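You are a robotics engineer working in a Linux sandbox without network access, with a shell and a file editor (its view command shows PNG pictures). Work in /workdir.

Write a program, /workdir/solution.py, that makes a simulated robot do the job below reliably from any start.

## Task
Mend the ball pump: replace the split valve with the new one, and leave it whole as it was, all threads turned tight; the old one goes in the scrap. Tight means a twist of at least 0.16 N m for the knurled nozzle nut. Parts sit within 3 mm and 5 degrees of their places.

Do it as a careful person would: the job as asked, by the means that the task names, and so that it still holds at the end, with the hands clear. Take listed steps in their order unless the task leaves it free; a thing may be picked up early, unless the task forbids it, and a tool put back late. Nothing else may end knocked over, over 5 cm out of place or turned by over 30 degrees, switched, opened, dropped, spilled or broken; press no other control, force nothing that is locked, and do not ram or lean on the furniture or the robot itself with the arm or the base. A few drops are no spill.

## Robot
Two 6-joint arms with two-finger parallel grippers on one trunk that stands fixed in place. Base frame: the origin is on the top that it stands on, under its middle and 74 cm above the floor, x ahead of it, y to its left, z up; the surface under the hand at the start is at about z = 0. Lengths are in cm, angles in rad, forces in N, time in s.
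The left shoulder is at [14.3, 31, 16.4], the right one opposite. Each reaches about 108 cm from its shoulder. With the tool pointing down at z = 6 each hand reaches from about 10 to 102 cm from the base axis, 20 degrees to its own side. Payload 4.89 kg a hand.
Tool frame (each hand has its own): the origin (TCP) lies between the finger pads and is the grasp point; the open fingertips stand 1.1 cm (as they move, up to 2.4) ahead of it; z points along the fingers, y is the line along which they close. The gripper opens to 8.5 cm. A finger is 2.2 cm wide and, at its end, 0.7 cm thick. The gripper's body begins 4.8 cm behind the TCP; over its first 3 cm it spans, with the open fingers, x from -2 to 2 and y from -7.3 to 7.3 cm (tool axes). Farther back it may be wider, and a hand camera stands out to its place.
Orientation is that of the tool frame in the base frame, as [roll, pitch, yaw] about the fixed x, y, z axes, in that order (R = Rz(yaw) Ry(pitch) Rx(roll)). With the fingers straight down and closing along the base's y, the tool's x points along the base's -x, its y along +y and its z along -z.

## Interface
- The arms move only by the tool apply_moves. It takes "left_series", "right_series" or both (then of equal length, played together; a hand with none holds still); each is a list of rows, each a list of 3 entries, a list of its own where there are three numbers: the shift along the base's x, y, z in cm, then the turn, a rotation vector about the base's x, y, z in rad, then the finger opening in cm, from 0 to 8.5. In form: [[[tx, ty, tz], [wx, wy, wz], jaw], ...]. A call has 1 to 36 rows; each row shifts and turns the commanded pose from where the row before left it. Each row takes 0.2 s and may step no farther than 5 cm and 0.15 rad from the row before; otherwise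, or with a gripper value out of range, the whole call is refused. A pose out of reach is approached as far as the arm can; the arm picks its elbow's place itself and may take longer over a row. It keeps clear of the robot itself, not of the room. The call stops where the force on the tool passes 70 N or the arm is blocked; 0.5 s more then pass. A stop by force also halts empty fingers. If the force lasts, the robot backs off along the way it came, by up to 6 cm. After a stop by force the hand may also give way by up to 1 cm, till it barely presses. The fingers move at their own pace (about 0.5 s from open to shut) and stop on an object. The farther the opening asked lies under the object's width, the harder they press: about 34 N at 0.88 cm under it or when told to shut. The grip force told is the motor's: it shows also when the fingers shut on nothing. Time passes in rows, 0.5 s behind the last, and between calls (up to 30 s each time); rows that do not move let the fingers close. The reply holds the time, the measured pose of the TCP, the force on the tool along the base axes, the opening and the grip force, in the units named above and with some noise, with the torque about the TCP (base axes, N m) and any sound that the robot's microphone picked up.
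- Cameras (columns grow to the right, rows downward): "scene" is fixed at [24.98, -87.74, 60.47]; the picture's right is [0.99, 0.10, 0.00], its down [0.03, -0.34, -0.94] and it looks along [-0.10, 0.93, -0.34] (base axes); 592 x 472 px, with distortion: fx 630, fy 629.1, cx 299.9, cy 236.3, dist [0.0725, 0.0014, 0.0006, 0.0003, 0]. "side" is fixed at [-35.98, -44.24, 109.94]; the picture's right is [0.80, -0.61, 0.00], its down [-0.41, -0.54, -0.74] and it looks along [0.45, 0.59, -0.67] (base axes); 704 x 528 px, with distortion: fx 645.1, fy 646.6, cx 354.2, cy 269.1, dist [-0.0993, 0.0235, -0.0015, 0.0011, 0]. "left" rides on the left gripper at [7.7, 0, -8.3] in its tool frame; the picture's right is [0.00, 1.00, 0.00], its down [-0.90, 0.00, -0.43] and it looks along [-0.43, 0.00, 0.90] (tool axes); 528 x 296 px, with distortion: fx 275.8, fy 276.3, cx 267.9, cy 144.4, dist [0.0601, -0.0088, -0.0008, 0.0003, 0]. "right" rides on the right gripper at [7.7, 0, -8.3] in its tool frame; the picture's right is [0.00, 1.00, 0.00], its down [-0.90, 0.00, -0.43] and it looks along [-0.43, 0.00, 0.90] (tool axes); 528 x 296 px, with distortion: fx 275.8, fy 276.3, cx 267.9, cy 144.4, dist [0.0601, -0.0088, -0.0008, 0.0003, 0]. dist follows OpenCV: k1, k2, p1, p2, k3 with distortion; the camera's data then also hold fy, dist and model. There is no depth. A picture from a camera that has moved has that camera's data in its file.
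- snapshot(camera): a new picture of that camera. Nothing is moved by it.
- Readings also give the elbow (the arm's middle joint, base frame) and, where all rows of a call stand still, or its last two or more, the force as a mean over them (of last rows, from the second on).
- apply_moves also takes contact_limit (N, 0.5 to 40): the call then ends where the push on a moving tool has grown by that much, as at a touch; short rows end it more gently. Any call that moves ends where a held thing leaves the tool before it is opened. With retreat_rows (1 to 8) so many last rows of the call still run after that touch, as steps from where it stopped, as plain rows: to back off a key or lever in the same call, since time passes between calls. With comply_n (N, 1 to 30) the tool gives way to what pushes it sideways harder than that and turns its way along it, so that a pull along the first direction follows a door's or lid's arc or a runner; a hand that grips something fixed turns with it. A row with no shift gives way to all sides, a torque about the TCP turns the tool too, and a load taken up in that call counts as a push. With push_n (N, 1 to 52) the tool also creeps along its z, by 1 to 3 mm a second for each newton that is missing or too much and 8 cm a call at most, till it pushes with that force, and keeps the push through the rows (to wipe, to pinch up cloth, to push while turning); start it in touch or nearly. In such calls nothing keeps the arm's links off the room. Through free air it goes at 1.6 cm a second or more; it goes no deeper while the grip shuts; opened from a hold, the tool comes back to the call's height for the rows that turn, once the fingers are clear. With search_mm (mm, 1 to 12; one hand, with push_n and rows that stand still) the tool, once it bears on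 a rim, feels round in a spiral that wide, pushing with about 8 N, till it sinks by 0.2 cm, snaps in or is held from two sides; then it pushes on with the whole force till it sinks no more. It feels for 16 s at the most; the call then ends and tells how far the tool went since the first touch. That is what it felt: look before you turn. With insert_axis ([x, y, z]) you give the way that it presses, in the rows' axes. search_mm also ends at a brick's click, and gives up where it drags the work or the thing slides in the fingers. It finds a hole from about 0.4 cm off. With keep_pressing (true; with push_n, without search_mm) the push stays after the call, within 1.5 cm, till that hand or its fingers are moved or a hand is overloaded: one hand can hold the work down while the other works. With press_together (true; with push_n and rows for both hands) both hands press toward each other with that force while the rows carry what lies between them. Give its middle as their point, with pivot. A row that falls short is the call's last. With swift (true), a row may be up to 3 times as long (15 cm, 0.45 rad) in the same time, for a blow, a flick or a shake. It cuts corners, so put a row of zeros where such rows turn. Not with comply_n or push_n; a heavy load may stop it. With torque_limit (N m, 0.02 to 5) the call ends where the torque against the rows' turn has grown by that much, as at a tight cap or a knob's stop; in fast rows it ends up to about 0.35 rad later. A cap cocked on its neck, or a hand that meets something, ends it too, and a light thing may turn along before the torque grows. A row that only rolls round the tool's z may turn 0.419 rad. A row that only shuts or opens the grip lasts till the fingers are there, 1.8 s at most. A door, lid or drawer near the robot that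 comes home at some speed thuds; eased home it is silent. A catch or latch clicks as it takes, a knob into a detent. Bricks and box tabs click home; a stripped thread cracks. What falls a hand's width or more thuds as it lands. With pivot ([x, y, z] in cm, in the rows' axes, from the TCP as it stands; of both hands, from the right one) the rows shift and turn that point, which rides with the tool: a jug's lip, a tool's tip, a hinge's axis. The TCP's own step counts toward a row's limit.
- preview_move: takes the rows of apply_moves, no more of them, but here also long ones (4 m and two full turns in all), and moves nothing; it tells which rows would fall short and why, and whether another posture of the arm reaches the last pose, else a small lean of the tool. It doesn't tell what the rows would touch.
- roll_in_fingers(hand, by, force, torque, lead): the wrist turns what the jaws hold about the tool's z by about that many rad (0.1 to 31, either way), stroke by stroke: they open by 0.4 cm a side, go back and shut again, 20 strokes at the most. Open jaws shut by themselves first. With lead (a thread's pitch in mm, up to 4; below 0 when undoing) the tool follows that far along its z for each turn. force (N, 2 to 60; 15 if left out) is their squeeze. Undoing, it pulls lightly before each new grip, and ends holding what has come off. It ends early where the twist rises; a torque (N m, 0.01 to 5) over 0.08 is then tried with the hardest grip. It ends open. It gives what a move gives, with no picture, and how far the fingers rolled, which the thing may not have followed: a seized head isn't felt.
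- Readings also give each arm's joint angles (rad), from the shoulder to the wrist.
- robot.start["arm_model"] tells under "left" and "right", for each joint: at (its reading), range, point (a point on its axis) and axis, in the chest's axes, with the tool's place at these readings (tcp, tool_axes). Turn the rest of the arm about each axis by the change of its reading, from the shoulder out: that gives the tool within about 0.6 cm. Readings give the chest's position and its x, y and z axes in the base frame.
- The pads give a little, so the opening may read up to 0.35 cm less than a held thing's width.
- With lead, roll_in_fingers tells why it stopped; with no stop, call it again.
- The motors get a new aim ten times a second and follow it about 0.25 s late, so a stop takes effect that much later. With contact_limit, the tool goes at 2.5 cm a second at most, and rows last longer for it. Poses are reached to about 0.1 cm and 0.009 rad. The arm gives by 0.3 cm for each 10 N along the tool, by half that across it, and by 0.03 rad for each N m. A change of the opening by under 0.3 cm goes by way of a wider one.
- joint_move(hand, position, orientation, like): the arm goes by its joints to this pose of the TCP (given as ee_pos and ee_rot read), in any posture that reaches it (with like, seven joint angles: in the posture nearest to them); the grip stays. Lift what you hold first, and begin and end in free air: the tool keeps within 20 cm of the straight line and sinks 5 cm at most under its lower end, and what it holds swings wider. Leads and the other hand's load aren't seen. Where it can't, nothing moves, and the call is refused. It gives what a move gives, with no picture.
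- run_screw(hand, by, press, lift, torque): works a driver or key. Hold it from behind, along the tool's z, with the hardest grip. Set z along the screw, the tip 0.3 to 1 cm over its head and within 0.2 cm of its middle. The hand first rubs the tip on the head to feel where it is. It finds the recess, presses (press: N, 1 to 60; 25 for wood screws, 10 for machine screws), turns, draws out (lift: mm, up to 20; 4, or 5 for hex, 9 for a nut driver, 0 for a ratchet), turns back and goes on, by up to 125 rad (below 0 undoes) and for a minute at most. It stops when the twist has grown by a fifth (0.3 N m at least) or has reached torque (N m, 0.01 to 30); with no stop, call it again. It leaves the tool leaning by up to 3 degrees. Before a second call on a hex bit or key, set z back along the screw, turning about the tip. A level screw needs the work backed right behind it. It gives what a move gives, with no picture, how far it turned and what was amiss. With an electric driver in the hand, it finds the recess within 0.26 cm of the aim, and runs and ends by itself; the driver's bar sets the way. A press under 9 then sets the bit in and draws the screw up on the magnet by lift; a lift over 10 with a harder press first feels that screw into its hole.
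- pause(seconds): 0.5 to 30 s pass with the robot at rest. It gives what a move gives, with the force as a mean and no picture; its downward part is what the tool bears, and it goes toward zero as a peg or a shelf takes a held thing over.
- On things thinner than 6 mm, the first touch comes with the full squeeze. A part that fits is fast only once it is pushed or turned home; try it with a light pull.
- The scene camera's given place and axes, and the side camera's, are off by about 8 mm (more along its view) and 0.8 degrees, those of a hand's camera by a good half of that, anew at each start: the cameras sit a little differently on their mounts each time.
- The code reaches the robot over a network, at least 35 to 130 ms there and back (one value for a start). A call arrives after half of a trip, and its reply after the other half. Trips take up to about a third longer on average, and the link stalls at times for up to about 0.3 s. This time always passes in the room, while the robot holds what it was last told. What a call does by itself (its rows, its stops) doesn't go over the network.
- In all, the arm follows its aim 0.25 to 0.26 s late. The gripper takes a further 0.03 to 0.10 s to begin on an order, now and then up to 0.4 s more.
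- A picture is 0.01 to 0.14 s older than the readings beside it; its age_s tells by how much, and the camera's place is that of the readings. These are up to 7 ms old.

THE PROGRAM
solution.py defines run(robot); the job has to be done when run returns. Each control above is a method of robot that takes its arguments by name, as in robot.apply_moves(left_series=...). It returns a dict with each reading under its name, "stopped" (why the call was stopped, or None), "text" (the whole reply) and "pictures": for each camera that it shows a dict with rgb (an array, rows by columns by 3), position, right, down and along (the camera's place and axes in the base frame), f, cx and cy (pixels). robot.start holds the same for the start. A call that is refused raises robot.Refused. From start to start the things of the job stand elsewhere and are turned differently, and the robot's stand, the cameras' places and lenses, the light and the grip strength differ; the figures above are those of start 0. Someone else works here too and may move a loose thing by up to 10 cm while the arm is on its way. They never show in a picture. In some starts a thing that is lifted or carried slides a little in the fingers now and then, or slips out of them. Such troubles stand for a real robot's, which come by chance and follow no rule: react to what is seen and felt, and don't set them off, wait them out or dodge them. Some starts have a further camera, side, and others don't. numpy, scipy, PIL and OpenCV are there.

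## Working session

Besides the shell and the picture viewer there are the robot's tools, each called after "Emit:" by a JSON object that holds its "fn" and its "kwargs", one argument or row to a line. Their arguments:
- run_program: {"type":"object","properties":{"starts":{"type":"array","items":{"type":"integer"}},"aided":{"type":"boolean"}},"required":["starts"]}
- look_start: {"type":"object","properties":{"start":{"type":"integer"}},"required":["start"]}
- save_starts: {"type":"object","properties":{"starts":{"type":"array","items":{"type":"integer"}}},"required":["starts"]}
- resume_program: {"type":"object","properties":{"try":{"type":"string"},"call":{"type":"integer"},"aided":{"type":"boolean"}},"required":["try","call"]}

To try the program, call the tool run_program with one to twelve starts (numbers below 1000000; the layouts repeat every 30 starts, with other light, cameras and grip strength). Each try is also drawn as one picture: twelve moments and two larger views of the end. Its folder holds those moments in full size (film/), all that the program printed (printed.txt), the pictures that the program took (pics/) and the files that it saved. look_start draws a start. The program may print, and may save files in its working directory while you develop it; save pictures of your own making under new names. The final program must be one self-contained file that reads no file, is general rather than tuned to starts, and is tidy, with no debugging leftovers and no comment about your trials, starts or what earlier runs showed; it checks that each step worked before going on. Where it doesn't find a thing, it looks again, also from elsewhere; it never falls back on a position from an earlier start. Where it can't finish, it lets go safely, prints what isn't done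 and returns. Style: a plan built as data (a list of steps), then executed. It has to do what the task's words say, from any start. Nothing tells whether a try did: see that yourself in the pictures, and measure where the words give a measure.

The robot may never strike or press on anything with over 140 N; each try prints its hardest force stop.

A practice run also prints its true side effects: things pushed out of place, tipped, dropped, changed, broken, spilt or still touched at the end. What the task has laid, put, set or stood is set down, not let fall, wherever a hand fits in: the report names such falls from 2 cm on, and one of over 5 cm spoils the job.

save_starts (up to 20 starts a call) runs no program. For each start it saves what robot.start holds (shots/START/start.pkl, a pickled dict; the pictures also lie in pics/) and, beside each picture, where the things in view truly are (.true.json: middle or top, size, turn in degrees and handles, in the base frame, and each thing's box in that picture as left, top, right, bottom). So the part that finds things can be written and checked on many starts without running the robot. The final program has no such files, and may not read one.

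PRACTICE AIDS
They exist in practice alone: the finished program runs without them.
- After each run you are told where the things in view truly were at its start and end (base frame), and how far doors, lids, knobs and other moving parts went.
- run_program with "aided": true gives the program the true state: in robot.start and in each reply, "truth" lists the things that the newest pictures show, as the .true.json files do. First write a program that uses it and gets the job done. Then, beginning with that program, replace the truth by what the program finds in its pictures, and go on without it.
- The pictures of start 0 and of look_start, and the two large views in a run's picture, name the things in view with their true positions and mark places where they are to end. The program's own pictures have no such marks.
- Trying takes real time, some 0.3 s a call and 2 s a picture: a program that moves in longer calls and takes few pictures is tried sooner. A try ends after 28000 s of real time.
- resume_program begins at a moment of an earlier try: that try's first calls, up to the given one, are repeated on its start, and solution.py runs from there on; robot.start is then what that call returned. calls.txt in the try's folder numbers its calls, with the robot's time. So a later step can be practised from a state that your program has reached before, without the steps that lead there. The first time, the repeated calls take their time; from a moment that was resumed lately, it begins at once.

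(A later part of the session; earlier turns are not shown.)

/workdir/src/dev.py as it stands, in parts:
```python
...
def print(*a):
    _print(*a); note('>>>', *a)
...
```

```bash
cd /workdir && grep -n -E "DROP|>>>|STEP|FOLLOW" runs/022_start1/out.txt | cut -c1-330; echo; grep -n -E "DROP|>>>|STEP|FOLLOW" runs/022_start7/out.txt | cut -c1-250
```

```text
1:   0.0 STEP move the left arm out of the way
2:   7.7 STEP find the pump, the new valve and the scrap tray
36:  77.7 STEP unscrew the nut and set it aside
62: 221.9 STEP lift the nozzle off and set it aside
81: 255.2 STEP put the split valve in the scrap
112: 292.5 STEP put the new valve in
129: 314.6 DROP new valve [15.91  4.99 15.32]
130: 317.9 >>> Setback: the new valve has slipped out of the fingers.
141: 325.9 STEP put the new valve in
230: 469.5 FOLLOW FAILED right [28.28 18.88 11.03] stopped in row 10 (right hand): the held thing left the tool; the commanded pose is now the measured one _elbow: [18.01, -13.48, 44.97] right joints allow a turn about the tool's z of: [3.142, -2.793] chest position: [0.01, -0.02, 16.4] chest axes: [[1.0, 0.0, 0.0], [0.0, 1.0, 0
231: 469.5 >>> Setback: the new valve has slipped out of the fingers.
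242: 477.4 STEP put the new valve in
280: 540.8 FOLLOW FAILED right [ 30.68 -12.75   5.01]  t_grasp_force: 0.1 right_joint angles: [0.098, 0.194, 0.0, 2.292, 1.815, 0.99, 0.634] right_elbow: [13.87, -40.53, 58.21] right joints allow a turn about the tool's z of: [2.269, -3.665] chest position: [0.01, -0.01, 16.4] chest axes: [[1.0, 0.0, 0.0001], [0.0, 1.0, -0.0001]
281: 540.8 >>> Setback: the hand did not get where it was sent (out of reach).
284: 546.3 FOLLOW FAILED right [ 29.84 -12.69  10.57]  idth: 4.2 right_grasp_force: 0.0 right_joint angles: [0.079, 0.035, 0.0, 2.279, 1.653, 0.956, 0.635] right_elbow: [7.49, -41.37, 58.99] right joints allow a turn about the tool's z of: [2.269, -3.665] chest position: [0.01, -0.01, 16.4] chest axes: [[1.0, 0.0, 0.0], [0.0, 1.
285: 546.3 >>> Setback: the hand did not get where it was sent (out of reach).
296: 559.4 STEP put the new valve in
308: 580.0 FOLLOW FAILED right [ 30.8  -13.03   4.99]  _grasp_force: 0.0 right_joint angles: [0.093, 0.195, 0.0, 2.288, 1.808, 0.997, 0.625] right_elbow: [14.04, -40.33, 58.24] right joints allow a turn about the tool's z of: [2.443, -3.665] chest position: [0.01, -0.01, 16.4] chest axes: [[1.0, 0.0, 0.0001], [0.0, 1.0, -0.0001]
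309: 580.0 >>> Setback: the hand did not get where it was sent (out of reach).
312: 585.3 FOLLOW FAILED right [ 29.93 -12.85  10.47]  width: 4.17 right_grasp_force: 0.2 right_joint angles: [0.075, 0.038, 0.0, 2.279, 1.653, 0.96, 0.63] right_elbow: [7.24, -41.24, 58.61] right joints allow a turn about the tool's z of: [2.443, -3.665] chest position: [0.01, -0.01, 16.4] chest axes: [[1.0, 0.0, 0.0], [0.0, 1.
313: 585.3 >>> Setback: the hand did not get where it was sent (out of reach).
324: 597.6 STEP put the new valve in
372: 671.3 >>> Setback: the new valve is not where the fingers would close.
383: 680.4 STEP put the new valve in
425: 748.6 >>> Setback: the new valve is not where the fingers would close.
436: 757.8 >>> Not done: put the new valve in; put the nozzle back; put the nut back; turn the nut tight; see that the split valve is still in the scrap; take the hand away.

1:   0.0 STEP move the left arm out of the way
2:   6.6 STEP find the pump, the new valve and the scrap tray
36:  79.9 STEP unscrew the nut and set it aside
62: 226.9 STEP lift the nozzle off and set it aside
81: 256.0 STEP put the split valve in the scrap
112: 297.5 STEP put the new valve in
129: 320.0 DROP new valve [16.95 19.22 21.54]
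130: 325.1 >>> Setback: the new valve has slipped out of the fingers.
141: 332.0 STEP put the new valve in
154: 353.6 >>> Setback: there is no room for the hand.
165: 361.9 STEP put the new valve in
174: 374.6 >>> Setback: there is no room for the hand.
185: 382.9 STEP put the new valve in
194: 395.2 >>> Setback: there is no room for the hand.
205: 403.7 STEP put the new valve in
214: 416.3 >>> Setback: there is no room for the hand.
225: 424.5 STEP put the new valve in
234: 437.6 >>> Setback: there is no room for the hand.
245: 445.9 >>> Not done: put the new valve in; put the nozzle back; put the nut back; turn the nut tight; see that the split valve is still in the scrap; take the hand away.
```

```bash
cd /workdir && for s in 17 6 4 11; do echo == $s; grep -n -E "DROP|>>>|STEP|FOLLOW" runs/022_start$s/out.txt | cut -c1-200; done
```

```text
== 17
1:   0.0 STEP move the left arm out of the way
2:   6.7 STEP find the pump, the new valve and the scrap tray
36:  84.8 STEP unscrew the nut and set it aside
49: 214.2 DROP nozzle nut [19.02  6.   10.63]
50: 220.0 >>> Setback: the nozzle nut has slipped out of the fingers.
60: 226.9 STEP unscrew the nut and set it aside
72: 245.1 STEP lift the nozzle off and set it aside
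80: 257.0 DROP nozzle [17.05 19.76 23.82]
81: 261.1 >>> Setback: the nozzle has slipped out of the fingers.
91: 268.2 STEP lift the nozzle off and set it aside
99: 284.5 FOLLOW FAILED right [22.97  6.04 22.35] stopped in row 15 (right hand): the held thing left the tool; the commanded pose is now the measured one 84, -39.97, 59.01] right joints allow a turn 
100: 284.5 >>> Setback: the nozzle has slipped out of the fingers.
108: 290.6 STEP lift the nozzle off and set it aside
120: 309.1 STEP put the split valve in the scrap
151: 347.2 STEP put the new valve in
180: 390.2 STEP put the nozzle back
195: 413.4 >>> Setback: the nozzle has slipped out of the fingers.
204: 420.1 STEP put the nozzle back
223: 453.9 FOLLOW FAILED right [23.11  6.72 10.76] stopped in row 5 (right hand): the held thing left the tool; the commanded pose is now the measured one ht_elbow: [10.21, -34.7, 58.11] right joints 
224: 453.9 >>> Setback: the nozzle has slipped out of the fingers.
233: 460.6 STEP put the nozzle back
274: 534.9 FOLLOW FAILED right [25.71  0.79  7.95] stopped in row 5 (right hand): the held thing left the tool; the commanded pose is now the measured one ht_elbow: [11.8, -38.72, 58.65] right joints 
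275: 534.9 >>> Setback: the nozzle has slipped out of the fingers.
284: 547.0 STEP put the nozzle back
305: 585.8 FOLLOW FAILED right [24.99  1.98  8.69] stopped in row 20 (right hand): the held thing left the tool; the commanded pose is now the measured one t_elbow: [11.0, -38.98, 58.41] right joints 
306: 585.8 >>> Setback: the nozzle has slipped out of the fingers.
315: 593.6 STEP put the nozzle back
378: 705.8 >>> Setback: the nozzle has slipped out of the fingers.
387: 712.5 STEP put the nozzle back
463: 830.8 STEP put the nut back
490: 895.7 STEP put the nut back
579:1046.0 STEP turn the nut tight
591:1146.9 STEP see that the split valve is still in the scrap
602:1157.5 STEP take the hand away
603:1166.3 >>> The pump is mended and the split valve is in the scrap.
== 6
1:   0.0 STEP move the left arm out of the way
2:   6.0 STEP find the pump, the new valve and the scrap tray
36:  81.2 STEP unscrew the nut and set it aside
49: 209.6 DROP nozzle nut [17.96 12.91 25.  ]
50: 213.8 >>> Setback: the nozzle nut has slipped out of the fingers.
60: 220.6 STEP unscrew the nut and set it aside
72: 239.1 STEP lift the nozzle off and set it aside
91: 272.5 STEP put the split valve in the scrap
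101: 286.9 DROP split valve [18.65 35.77 18.65]
102: 292.4 >>> Setback: the split valve has slipped out of the fingers.
113: 300.5 STEP put the split valve in the scrap
157: 376.9 STEP put the new valve in
185: 417.2 STEP put the nozzle back
214: 477.5 STEP put the nut back
240: 542.7 STEP turn the nut tight
252: 647.8 STEP see that the split valve is still in the scrap
263: 662.1 STEP take the hand away
264: 671.5 >>> The pump is mended and the split valve is in the scrap.
== 4
1:   0.0 STEP move the left arm out of the way
2:   6.1 STEP find the pump, the new valve and the scrap tray
36:  78.1 STEP unscrew the nut and set it aside
62: 222.8 STEP lift the nozzle off and set it aside
70: 233.3 DROP nozzle [17.01 19.46 25.  ]
71: 238.0 >>> Setback: the nozzle has slipped out of the fingers.
79: 243.9 STEP lift the nozzle off and set it aside
91: 262.1 STEP put the split valve in the scrap
101: 278.5 DROP split valve [25.58 24.9  20.11]
102: 282.3 >>> Setback: the split valve has slipped out of the fingers.
113: 288.4 STEP put the split valve in the scrap
157: 345.5 STEP put the new valve in
208: 419.6 STEP put the nozzle back
280: 545.2 STEP put the nut back
296: 570.2 FOLLOW FAILED right [18.94  6.02 23.95] stopped in row 8 (right hand): the held thing left the tool; the commanded pose is now the measured one [5.16, -41.72, 58.69] right joints allow a tu
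297: 570.2 >>> Setback: the nozzle nut has slipped out of the fingers.
307: 576.5 STEP put the nut back
337: 628.8 STEP turn the nut tight
349: 728.8 STEP see that the split valve is still in the scrap
360: 738.9 STEP take the hand away
361: 746.2 >>> The pump is mended and the split valve is in the scrap.
== 11
1:   0.0 STEP move the left arm out of the way
2:   7.2 STEP find the pump, the new valve and the scrap tray
36:  78.9 STEP unscrew the nut and set it aside
62: 225.5 STEP lift the nozzle off and set it aside
81: 258.1 STEP put the split valve in the scrap
91: 271.6 DROP split valve [ 4.47 20.23 20.25]
92: 276.3 >>> Setback: the split valve has slipped out of the fingers.
103: 282.5 STEP put the split valve in the scrap
147: 338.4 STEP put the new valve in
164: 361.2 DROP new valve [21.79  9.83 20.61]
165: 364.9 >>> Setback: the new valve has slipped out of the fingers.
176: 372.1 STEP put the new valve in
320: 648.2 STEP put the nozzle back
348: 688.4 STEP put the nut back
374: 735.0 STEP turn the nut tight
386: 836.3 STEP see that the split valve is still in the scrap
397: 847.9 STEP take the hand away
398: 857.3 >>> The pump is mended and the split valve is in the scrap.
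```

```bash
cd /workdir && sed -n 72,120p runs/022_start17/out.txt | cut -c1-260; echo ...; sed -n 180,390p runs/022_start17/out.txt | grep -v -E "sight_pump|sight_part|choose" | cut -c1-230
```

```text
 245.1 STEP lift the nozzle off and set it aside
 245.1   take_off nozzle
 245.1     choose cost 0.00 heading 1.31 lean -0.00 jaw 4.1 room 3.3
 250.5     PIC 17 reach_on_pump<take_off [16.9  19.94 22.38] | new valve [5.7, 12.4, 1.2] t0 | nozzle nut [15.7, 2.2, 0.9] t180
 250.5     sight_pump  [split valve, nozzle] -> [[17.02 19.88  0.  ], -0.03, 0.8427484] (0.5s)
 255.6     hold nozzle [-0.12  0.    2.95] lean 0.00 w 1.92 err [ 0.11 -0.1   0.05]
 257.0   set_down
 257.0     choose cost 0.00 heading 1.05 lean 0.00 jaw 4.1 room 4.7
 257.0 DROP nozzle [17.05 19.76 23.82]
 261.1 >>> Setback: the nozzle has slipped out of the fingers.
 261.1 recover
 261.1   let_go
 265.4   inspect
 265.4     choose cost 0.00 heading 1.57 lean 0.36 jaw 6.0 room 7.2
 268.2     PIC 18 look_at<inspect [16.76 17.9  25.4 ] | new valve [5.7, 12.4, 1.2] t0 | nozzle nut [15.7, 2.2, 0.9] t180
 268.2     sight_pump  [split valve, nozzle, nozzle nut] -> [[17.01 19.81  0.  ], -2.30, 0.45905465] (1.1s)
 268.2     sight_pump  [split valve] -> [[17.02 19.89  0.  ], -1.05, -0.9994757] (0.2s)
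 268.2     sight_pump  [new valve] -> [[17.02 19.89  0.  ], -1.10, -1.0] (0.2s)
 268.2     sight_pump  [split valve, nozzle] -> [[17.01 19.89  0.  ], -0.05, 0.86025345] (0.6s)
 268.2 STEP lift the nozzle off and set it aside
 268.2   take_off nozzle
 268.2     choose cost 0.00 heading 1.31 lean -0.00 jaw 4.1 room 3.3
 272.7     PIC 19 reach_on_pump<take_off [16.96 19.92 22.16] | new valve [5.7, 12.4, 1.2] t0 | nozzle nut [15.7, 2.2, 0.9] t180
 272.7     sight_pump  [split valve, nozzle] -> [[16.98 19.91  0.  ], -0.13, 0.8569604] (0.4s)
 277.6     hold nozzle [-0.05  0.    2.72] lean -0.00 w 1.93 err [ 0.06 -0.11  0.05]
 279.9   set_down
 279.9     choose cost 0.00 heading 1.05 lean -0.00 jaw 4.1 room 4.6
 284.5 FOLLOW FAILED right [22.97  6.04 22.35] stopped in row 15 (right hand): the held thing left the tool; the commanded pose is now the measured one 84, -39.97, 59.01] right joints allow a turn about the tool's z of: [3.142, -2.967] chest position: [-0.01, 
 284.5 >>> Setback: the nozzle has slipped out of the fingers.
 284.5 recover
 284.5   let_go
 287.8   inspect
 287.8     choose cost 0.00 heading 1.57 lean 0.36 jaw 6.0 room 7.2
 290.6     PIC 20 look_at<inspect [16.78 17.94 25.32] | new valve [5.7, 12.4, 1.2] t0 | nozzle [23.1, 6.6, 2.5] t0 | nozzle nut [15.7, 2.2, 0.9] t180
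 290.6     sight_pump  [split valve, nozzle, nozzle nut] -> [[17.05 19.61  0.  ], -2.00, 0.47649074] (1.1s)
 290.6     sight_pump  [split valve] -> [[17.03 19.9   0.  ], -0.03, 0.88808024] (0.2s)
 290.6 STEP lift the nozzle off and set it aside
 290.6   find nozzle
 290.6     choose cost 0.00 heading 0.00 lean 0.01 jaw 6.0 room 9.5
 296.8     PIC 21 look_at<sweep [11.19 10.34 29.23] | new valve [5.7, 12.4, 1.2] t0 | nozzle [23.1, 6.6, 2.5] t0 | nozzle nut [15.7, 2.2, 0.9] t180
 296.8       sight_part  nozzle [17.03 19.9   0.  ] 36 -> [[0.6470751, Place([23.1   6.53  0.  ] [0. 0. 1.])]] (1.5s)
 296.8     leads_in  nozzle 36 -> [Place([23.1   6.53  0.  ] [0. 0. 1.])] (1.5s)
 296.8     choose cost 0.00 heading 1.05 lean 0.03 jaw 6.0 room 7.1
 304.0     PIC 22 look_at<look_closely [23.03  6.93 12.46] | new valve [5.7, 12.4, 1.2] t0 | nozzle [23.1, 6.6, 2.5] t0 | nozzle nut [15.7, 2.2, 0.9] t180
 304.0     sight_part  nozzle [23.1   6.53  2.45] 12 -> [[0.86723727, Place([23.08  6.51  0.  ] [0. 0. 1.])]] (1.5s)
 304.0     choose cost 0.76 heading 0.00 lean 0.03 jaw 6.0 room 7.0
 309.1     PIC 23 look_at<look_closely [23.46  6.79 12.58] | new valve [5.7, 12.4, 1.2] t0 | nozzle [23.1, 6.6, 2.5] t0 | nozzle nut [15.7, 2.2, 0.9] t180
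 309.1     sight_part  nozzle [23.08  6.51  2.45] 12 -> [[0.87989676, Place([23.03  6.55  0.  ] [0. 0. 1.])]] (1.7s)
 309.1 STEP put the split valve in the scrap
...
 390.2 STEP put the nozzle back
 390.2   pick_up nozzle
 390.2     find nozzle
 395.3       PIC 36 look_at<look_closely [23.08  7.08 12.57] | nozzle [23.1, 6.6, 2.5] t0 | nozzle nut [15.7, 2.2, 0.9] t180
 400.0       PIC 37 look_at<look_closely [23.57  6.7  12.55] | nozzle [23.1, 6.6, 2.5] t0 | nozzle nut [15.7, 2.2, 0.9] t180
 405.3     PIC 38 pick_up<g [22.86  6.63 10.9 ] | nozzle [23.1, 6.6, 2.5] t0 | nozzle nut [15.7, 2.2, 0.9] t180
 405.3     check_place  nozzle Place([23.05  6.53  0.  ] [0. 0. 1.]) -> Place([23.07  6.49  0.  ] [0. 0. 1.]) (0.1s)
 406.8     PIC 39 pick_up<g [23.01  6.56  6.  ] | nozzle [23.1, 6.6, 2.5] t0 | nozzle nut [15.7, 2.2, 0.9] t180
 406.8     check_place  nozzle Place([23.07  6.49  0.  ] [0. 0. 1.]) -> Place([23.09  6.45  0.  ] [0. 0. 1.]) (0.1s)
 410.9     hold nozzle [-0.1   0.    2.88] lean -0.00 w 1.94 err [ 0.13 -0.15  0.05]
 413.4 >>> Setback: the nozzle has slipped out of the fingers.
 413.4 recover
 413.4   let_go
 416.8   inspect
 420.1     PIC 40 look_at<inspect [16.89 17.92 25.39] | split valve [23.0, 35.7, 1.6] t0 | nozzle [23.0, 6.9, 2.5] t0 | nozzle nut [15.7, 2.2, 0.9] t180
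 420.1 STEP put the nozzle back
 420.1   pick_up nozzle
 420.1     find nozzle
 426.4       PIC 41 look_at<sweep [11.16 10.22 29.19] | split valve [23.0, 35.7, 1.6] t0 | nozzle [23.0, 6.9, 2.5] t0 | nozzle nut [15.7, 2.2, 0.9] t180
 426.4       leads_in  nozzle 36 -> [Place([22.92  6.83  0.  ] [0. 0. 1.])] (1.7s)
 434.7       PIC 42 look_at<look_closely [22.89  7.44 12.81] | nozzle [23.0, 6.9, 2.5] t0 | nozzle nut [15.7, 2.2, 0.9] t180
 439.8       PIC 43 look_at<look_closely [23.39  6.92 12.46] | nozzle [23.0, 6.9, 2.5] t0 | nozzle nut [15.7, 2.2, 0.9] t180
 445.0     PIC 44 pick_up<g [22.85  6.8  10.85] | nozzle [23.0, 6.9, 2.5] t0 | nozzle nut [15.7, 2.2, 0.9] t180
 445.0     check_place  nozzle Place([22.95  6.82  0.  ] [0. 0. 1.]) -> Place([22.95  6.76  0.  ] [0. 0. 1.]) (0.1s)
 446.6     PIC 45 pick_up<g [23.04  6.72  6.14] | nozzle [23.0, 6.9, 2.5] t0 | nozzle nut [15.7, 2.2, 0.9] t180
 446.6     check_place  nozzle Place([22.95  6.76  0.  ] [0. 0. 1.]) -> Place([22.95  6.75  0.  ] [0. 0. 1.]) (0.1s)
 450.9     hold nozzle [-0.02  0.    2.91] lean -0.00 w 1.88 err [ 0.16 -0.19  0.05]
 453.9 FOLLOW FAILED right [23.11  6.72 10.76] stopped in row 5 (right hand): the held thing left the tool; the commanded pose is now the measured one ht_elbow: [10.21, -34.7, 58.11] right joints allow a turn about the tool's z of
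 453.9 >>> Setback: the nozzle has slipped out of the fingers.
 453.9 recover
 453.9   let_go
 457.2   inspect
 460.6     PIC 46 look_at<inspect [16.74 17.92 25.47] | split valve [23.0, 35.7, 1.6] t0 | nozzle [21.4, 2.8, 0.9] t96 | nozzle nut [15.7, 2.2, 0.9] t180
 460.6 STEP put the nozzle back
 460.6   pick_up nozzle
 460.6     find nozzle
 467.1       PIC 47 look_at<sweep [11.19 10.23 29.13] | split valve [23.0, 35.7, 1.6] t0 | nozzle [21.4, 2.8, 0.9] t96 | nozzle nut [15.7, 2.2, 0.9] t180
 467.1       leads_in  nozzle 36 -> [Place([22.44  4.99  1.15] [-0.43 -0.89 -0.11])] (1.5s)
 475.2       PIC 48 look_at<look_closely [21.18  3.48 12.5 ] | nozzle [21.4, 2.8, 0.9] t96 | nozzle nut [15.7, 2.2, 0.9] t180
 480.5       PIC 49 look_at<look_closely [21.93  2.94 12.5 ] | nozzle [21.4, 2.8, 0.9] t96 | nozzle nut [15.7, 2.2, 0.9] t180
 485.8     PIC 50 pick_up<g [21.72  3.43 10.51] | nozzle [21.4, 2.8, 0.9] t96 | nozzle nut [15.7, 2.2, 0.9] t180
 485.8     check_place  nozzle Place([22.45  5.    1.15] [-0.42 -0.9  -0.11]) -> Place([22.53  4.91  1.15] [-0.43 -0.89 -0.11]) (0.2s)
 488.4     PIC 51 pick_up<g [21.72  3.38  5.66] | nozzle [21.4, 2.8, 0.9] t96 | nozzle nut [15.7, 2.2, 0.9] t180
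 488.4     check_place  nozzle Place([22.53  4.91  1.15] [-0.43 -0.89 -0.11]) -> Place([22.57  4.91  1.15] [-0.43 -0.89 -0.11]) (0.2s)
 492.6     hold nozzle [-1.52  0.    1.52] lean -1.68 w 1.87 err [ 0.02 -0.14  0.02]
 496.1   set_down
 502.2     PIC 52 check_hold<g [22.7   6.77  8.66] | nozzle [23.1, 6.0, 6.9] t96 | nozzle nut [15.7, 2.2, 0.9] t180
 502.2     hold nozzle [-1.52  0.    1.59] lean -1.68 w 1.87 err [ 0.05 -0.03  0.09]
 502.2     is_bare [23.    5.96  0.  ] [#] -> True (0.0s)
 502.2     lower [22.54  6.75  2.77] #
 506.8       touch True [22.55  6.88  2.67] foot [21.79  8.19  1.08]
 506.8       let_go
 510.1   pick_up nozzle
 510.1     find nozzle
 513.9       PIC 53 look_at<look_closely [22.91  6.41 12.56] | nozzle [23.0, 6.1, 0.9] t96 | nozzle nut [15.7, 2.2, 0.9] t180
 518.7       PIC 54 look_at<look_closely [23.41  6.2  12.55] | nozzle [23.0, 6.1, 0.9] t96 | nozzle nut [15.7, 2.2, 0.9] t180
 524.8     PIC 55 pick_up<g [26.29  0.34  7.57] | nozzle [23.0, 6.1, 0.9] t96 | nozzle nut [15.7, 2.2, 0.9] t180
 524.8     check_place  nozzle Place([21.71  8.15  1.15] [ 0.49 -0.86 -0.11]) -> Place([21.69  8.24  1.15] [ 0.49 -0.86 -0.11]) (0.2s)
 527.4     PIC 56 pick_up<g [24.58  3.6   4.61] | nozzle [23.0, 6.1, 0.9] t96 | nozzle nut [15.7, 2.2, 0.9] t180
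 527.4     check_place  nozzle Place([21.69  8.24  1.15] [ 0.49 -0.86 -0.11]) -> Place([21.7   8.3   1.15] [ 0.48 -0.87 -0.11]) (0.2s)
 531.9     hold nozzle [0.65 0.   2.98] lean 0.81 w 1.91 err [ 0.06 -0.12  0.1 ]
 534.9 FOLLOW FAILED right [25.71  0.79  7.95] stopped in row 5 (right hand): the held thing left the tool; the commanded pose is now the measured one ht_elbow: [11.8, -38.72, 58.65] right joints allow a turn about the tool's z of
 534.9 >>> Setback: the nozzle has slipped out of the fingers.
 534.9 recover
 534.9   let_go
 538.2   inspect
 547.0     PIC 57 look_at<inspect [16.67 17.85 25.23] | split valve [23.0, 35.7, 1.6] t0 | nozzle [23.6, 3.4, 0.9] t96 | nozzle nut [15.7, 2.2, 0.9] t180
 547.0 STEP put the nozzle back
 547.0   pick_up nozzle
 547.0     find nozzle
 553.4       PIC 58 look_at<sweep [11.15 10.33 29.2 ] | split valve [23.0, 35.7, 1.6] t0 | nozzle [23.6, 3.4, 0.9] t96 | nozzle nut [15.7, 2.2, 0.9] t180
 553.4       leads_in  nozzle 36 -> [Place([21.96  5.28  1.15] [ 0.62 -0.78 -0.11])] (1.2s)
 561.3       PIC 59 look_at<look_closely [23.36  3.66 12.57] | nozzle [23.6, 3.4, 0.9] t96 | nozzle nut [15.7, 2.2, 0.9] t180
 565.9       PIC 60 look_at<look_closely [23.99  3.58 12.58] | nozzle [23.6, 3.4, 0.9] t96 | nozzle nut [15.7, 2.2, 0.9] t180
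 571.4     PIC 61 pick_up<g [27.61 -1.73  7.56] | nozzle [23.6, 3.4, 0.9] t96 | nozzle nut [15.7, 2.2, 0.9] t180
 571.4     check_place  nozzle Place([22.05  5.25  1.15] [ 0.61 -0.78 -0.11]) -> Place([21.96  5.4   1.15] [ 0.6  -0.79 -0.11]) (0.2s)
 573.1     PIC 62 pick_up<g [25.21  1.23  4.78] | nozzle [23.6, 3.4, 0.9] t96 | nozzle nut [15.7, 2.2, 0.9] t180
 573.1     check_place  nozzle Place([21.96  5.4   1.15] [ 0.6  -0.79 -0.11]) -> Place([21.96  5.42  1.15] [ 0.6  -0.79 -0.11]) (0.1s)
 577.3     hold nozzle [ 0.7  -0.    3.02] lean 0.81 w 1.89 err [ 0.09 -0.06  0.14]
 579.9   set_down
 585.8 FOLLOW FAILED right [24.99  1.98  8.69] stopped in row 20 (right hand): the held thing left the tool; the commanded pose is now the measured one t_elbow: [11.0, -38.98, 58.41] right joints allow a turn about the tool's z of
 585.8 >>> Setback: the nozzle has slipped out of the fingers.
 585.8 recover
 585.8   let_go
 589.1   inspect
 593.6     PIC 63 look_at<inspect [16.56 17.95 25.47] | split valve [23.0, 35.7, 1.6] t0 | nozzle [17.1, 6.1, 0.9] t96 | nozzle nut [15.7, 2.2, 0.9] t180
 593.6 STEP put the nozzle back
 593.6   pick_up nozzle
 593.6     find nozzle
 599.8       PIC 64 look_at<sweep [11.22 10.23 29.16] | split valve [23.0, 35.7, 1.6] t0 | nozzle [17.1, 6.1, 0.9] t96 | nozzle nut [15.7, 2.2, 0.9] t180
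 599.8       leads_in  nozzle 36 -> [Place([17.97  3.69  1.15] [-0.34  0.94 -0.11])] (1.4s)
 606.7       PIC 65 look_at<look_closely [17.09  6.48 12.58] | nozzle [17.1, 6.1, 0.9] t96 | nozzle nut [15.7, 2.2, 0.9] t180
 611.6       PIC 66 look_at<look_closely [16.65  6.23 12.58] | nozzle [17.1, 6.1, 0.9] t96 | nozzle nut [15.7, 2.2, 0.9] t180
 618.5     PIC 67 pick_up<g [22.68  8.04  9.31] | nozzle [17.1, 6.1, 0.9] t96 | nozzle nut [15.7, 2.2, 0.9] t180
 618.5     check_place  nozzle Place([18.03  3.73  1.15] [-0.35  0.93 -0.11]) -> Place([17.89  3.7   1.15] [-0.34  0.94 -0.11]) (0.2s)
 620.1     PIC 68 pick_up<g [19.94  7.09  5.4 ] | nozzle [17.1, 6.1, 0.9] t96 | nozzle nut [15.7, 2.2, 0.9] t180
 620.1     check_place  nozzle Place([17.89  3.7   1.15] [-0.34  0.94 -0.11]) -> Place([17.89  3.62  1.15] [-0.34  0.94 -0.11]) (0.2s)
 624.7     hold nozzle [ 0.02 -2.45  2.37] lean 1.68 w 2.46 err [ 0.07 -0.15  0.07]
 627.2   set_down
 634.6     PIC 69 check_hold<g [25.09  1.94  9.53] | nozzle [24.6, 3.1, 6.6] t110 | nozzle nut [15.7, 2.2, 0.9] t180
 634.6     hold nozzle [ 0.02 -2.45  3.34] lean 1.68 w 2.39 err [-0.76 -0.99  0.41]
 634.6     is_bare [25.    1.96  0.  ] [#] -> True (0.0s)
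 634.6     lower [25.02  1.96  4.49] #
 639.6       touch True [25.02  1.98  3.94] foot [24.36 -0.37  0.6 ]
 639.6       let_go
 643.4   pick_up nozzle
 643.4     find nozzle
 647.8       PIC 70 look_at<look_closely [25.08  2.46 12.6 ] | nozzle [24.8, 3.0, 0.9] t96 | nozzle nut [15.7, 2.2, 0.9] t180
 652.6       PIC 71 look_at<look_closely [25.26  3.24 12.59] | nozzle [24.8, 3.0, 0.9] t96 | nozzle nut [15.7, 2.2, 0.9] t180
 659.1     PIC 72 pick_up<g [25.54  8.92  8.32] | nozzle [24.8, 3.0, 0.9] t96 | nozzle nut [15.7, 2.2, 0.9] t180
 659.1     check_place  nozzle Place([24.56  0.5   1.15] [ 0.11  0.99 -0.11]) -> Place([24.59  0.4   1.15] [ 0.1   0.99 -0.11]) (0.2s)
 660.8     PIC 73 pick_up<g [25.13  5.31  4.92] | nozzle [24.8, 3.0, 0.9] t96 | nozzle nut [15.7, 2.2, 0.9] t180
 660.8     check_place  nozzle Place([24.59  0.4   1.15] [ 0.1   0.99 -0.11]) -> Place([24.63  0.42  1.15] [ 0.1   0.99 -0.11]) (0.1s)
 664.9     hold nozzle [0.71 0.   2.94] lean 0.89 w 1.91 err [ 0.09 -0.07  0.12]
 667.4   set_down
 674.7     PIC 74 check_hold<g [21.75  4.65  8.4 ] | split valve [23.0, 35.7, 1.6] t0 | nozzle [23.0, 5.8, 8.4] t3 | nozzle nut [15.7, 2.2, 0.9] t180
 674.7     hold nozzle [0.71 0.   3.16] lean 0.89 w 1.91 err [-0.12  0.07  0.3 ]
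 674.7     is_bare [23.    5.96  0.  ] [#] -> True (0.0s)
 674.7     lower [21.57  4.54  2.54] #
 679.5       touch True [21.47  4.49  2.46] foot [22.89  5.91 -0.09]
 679.5       let_go
 683.1   pick_up nozzle
 683.1     find nozzle
 686.6       PIC 75 look_at<look_closely [22.95  6.45 12.65] | nozzle [22.8, 5.8, 2.5] t0 | nozzle nut [15.7, 2.2, 0.9] t180
 691.6       PIC 76 look_at<look_closely [23.17  6.   12.59] | nozzle [22.8, 5.8, 2.5] t0 | nozzle nut [15.7, 2.2, 0.9] t180
 696.5     PIC 77 pick_up<g [22.79  5.81 10.82] | nozzle [22.8, 5.8, 2.5] t0 | nozzle nut [15.7, 2.2, 0.9] t180
 696.5     check_place  nozzle Place([22.74  5.76  0.  ] [0. 0. 1.]) -> Place([22.76  5.68  0.  ] [0. 0. 1.]) (0.1s)
 699.0     PIC 78 pick_up<g [23.03  5.61  6.17] | nozzle [22.8, 5.8, 2.5] t0 | nozzle nut [15.7, 2.2, 0.9] t180
 699.0     check_place  nozzle Place([22.76  5.68  0.  ] [0. 0. 1.]) -> Place([22.76  5.65  0.  ] [0. 0. 1.]) (0.1s)
 703.2     hold nozzle [-0.02  0.    2.76] lean 0.01 w 1.94 err [ 0.16 -0.05  0.05]
 705.8 >>> Setback: the nozzle has slipped out of the fingers.
 705.8 recover
 705.8   let_go
 709.1   inspect
 712.5     PIC 79 look_at<inspect [16.65 17.82 25.52] | split valve [23.0, 35.7, 1.6] t0 | nozzle [14.8, 9.9, 0.9] t96 | nozzle nut [15.7, 2.2, 0.9] t180
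 712.5 STEP put the nozzle back
 712.5   pick_up nozzle
 712.5     find nozzle
```

```bash
cd /workdir && cat > t18.py <<'EOF'
import glob,re,collections
tot=collections.Counter(); slips=[]
for f in sorted(glob.glob('runs/*/out.txt')):
    L=open(f).read().split('\n'); last=None; forced=False; n=0; prev=''
    for l in L:
        m=re.match(r'\s*([\d.]+)\s+hold (\w+(?: valve| nut)?) \[(.*?)\] lean (\S+) w (\S+)',l)
        if m and 'check_hold' not in prev:
            last=(float(m[1]),m[2],m[3],m[4],m[5]); tot[m[2]]+=1; forced=False
        if 'DROP' in l: forced=True
        if 'slipped out' in l and not forced and last:
            slips.append((f.split('/')[1],last[1],round(float(l.split()[0])-last[0],1),last[2],last[3],last[4]))
        if l.strip(): prev=l
print(tot)
for s in slips: print(s)
EOF
python3 t18.py; ls -d runs/*_start17
```

```text
Counter({'nozzle nut': 140, 'nozzle': 128, 'new valve': 111, 'split valve': 57})
('016_start24', 'nozzle nut', 7.2, '0.04 0.   2.59', '0.00', '3.29')
('016_start24', 'nozzle', 1.5, '0.02 0.   2.87', '0.00', '1.94')
('019_start4', 'nozzle nut', 2.6, '1.16 0.   2.53', '0.78', '3.28')
('020_start1', 'nozzle', 1.4, '-0.03  0.    2.94', '-0.00', '1.92')
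('020_start9', 'nozzle', 7.7, ' 0.1 -0.   3. ', '0.00', '1.9')
('022_start1', 'new valve', 6.0, '0.51 0.   3.37', '0.70', '1.41')
('022_start17', 'nozzle', 6.9, '-0.05  0.    2.72', '-0.00', '1.93')
('022_start17', 'nozzle', 2.5, '-0.1   0.    2.88', '-0.00', '1.94')
('022_start17', 'nozzle', 3.0, '-0.02  0.    2.91', '-0.00', '1.88')
('022_start17', 'nozzle', 3.0, '0.65 0.   2.98', '0.81', '1.91')
('022_start17', 'nozzle', 8.5, ' 0.7  -0.    3.02', '0.81', '1.89')
('022_start17', 'nozzle', 2.6, '-0.02  0.    2.76', '0.01', '1.94')
('022_start4', 'nozzle nut', 4.9, '-0.   -0.    2.61', '-0.00', '3.32')
runs/013_start17
runs/014_start17
runs/022_start17
```

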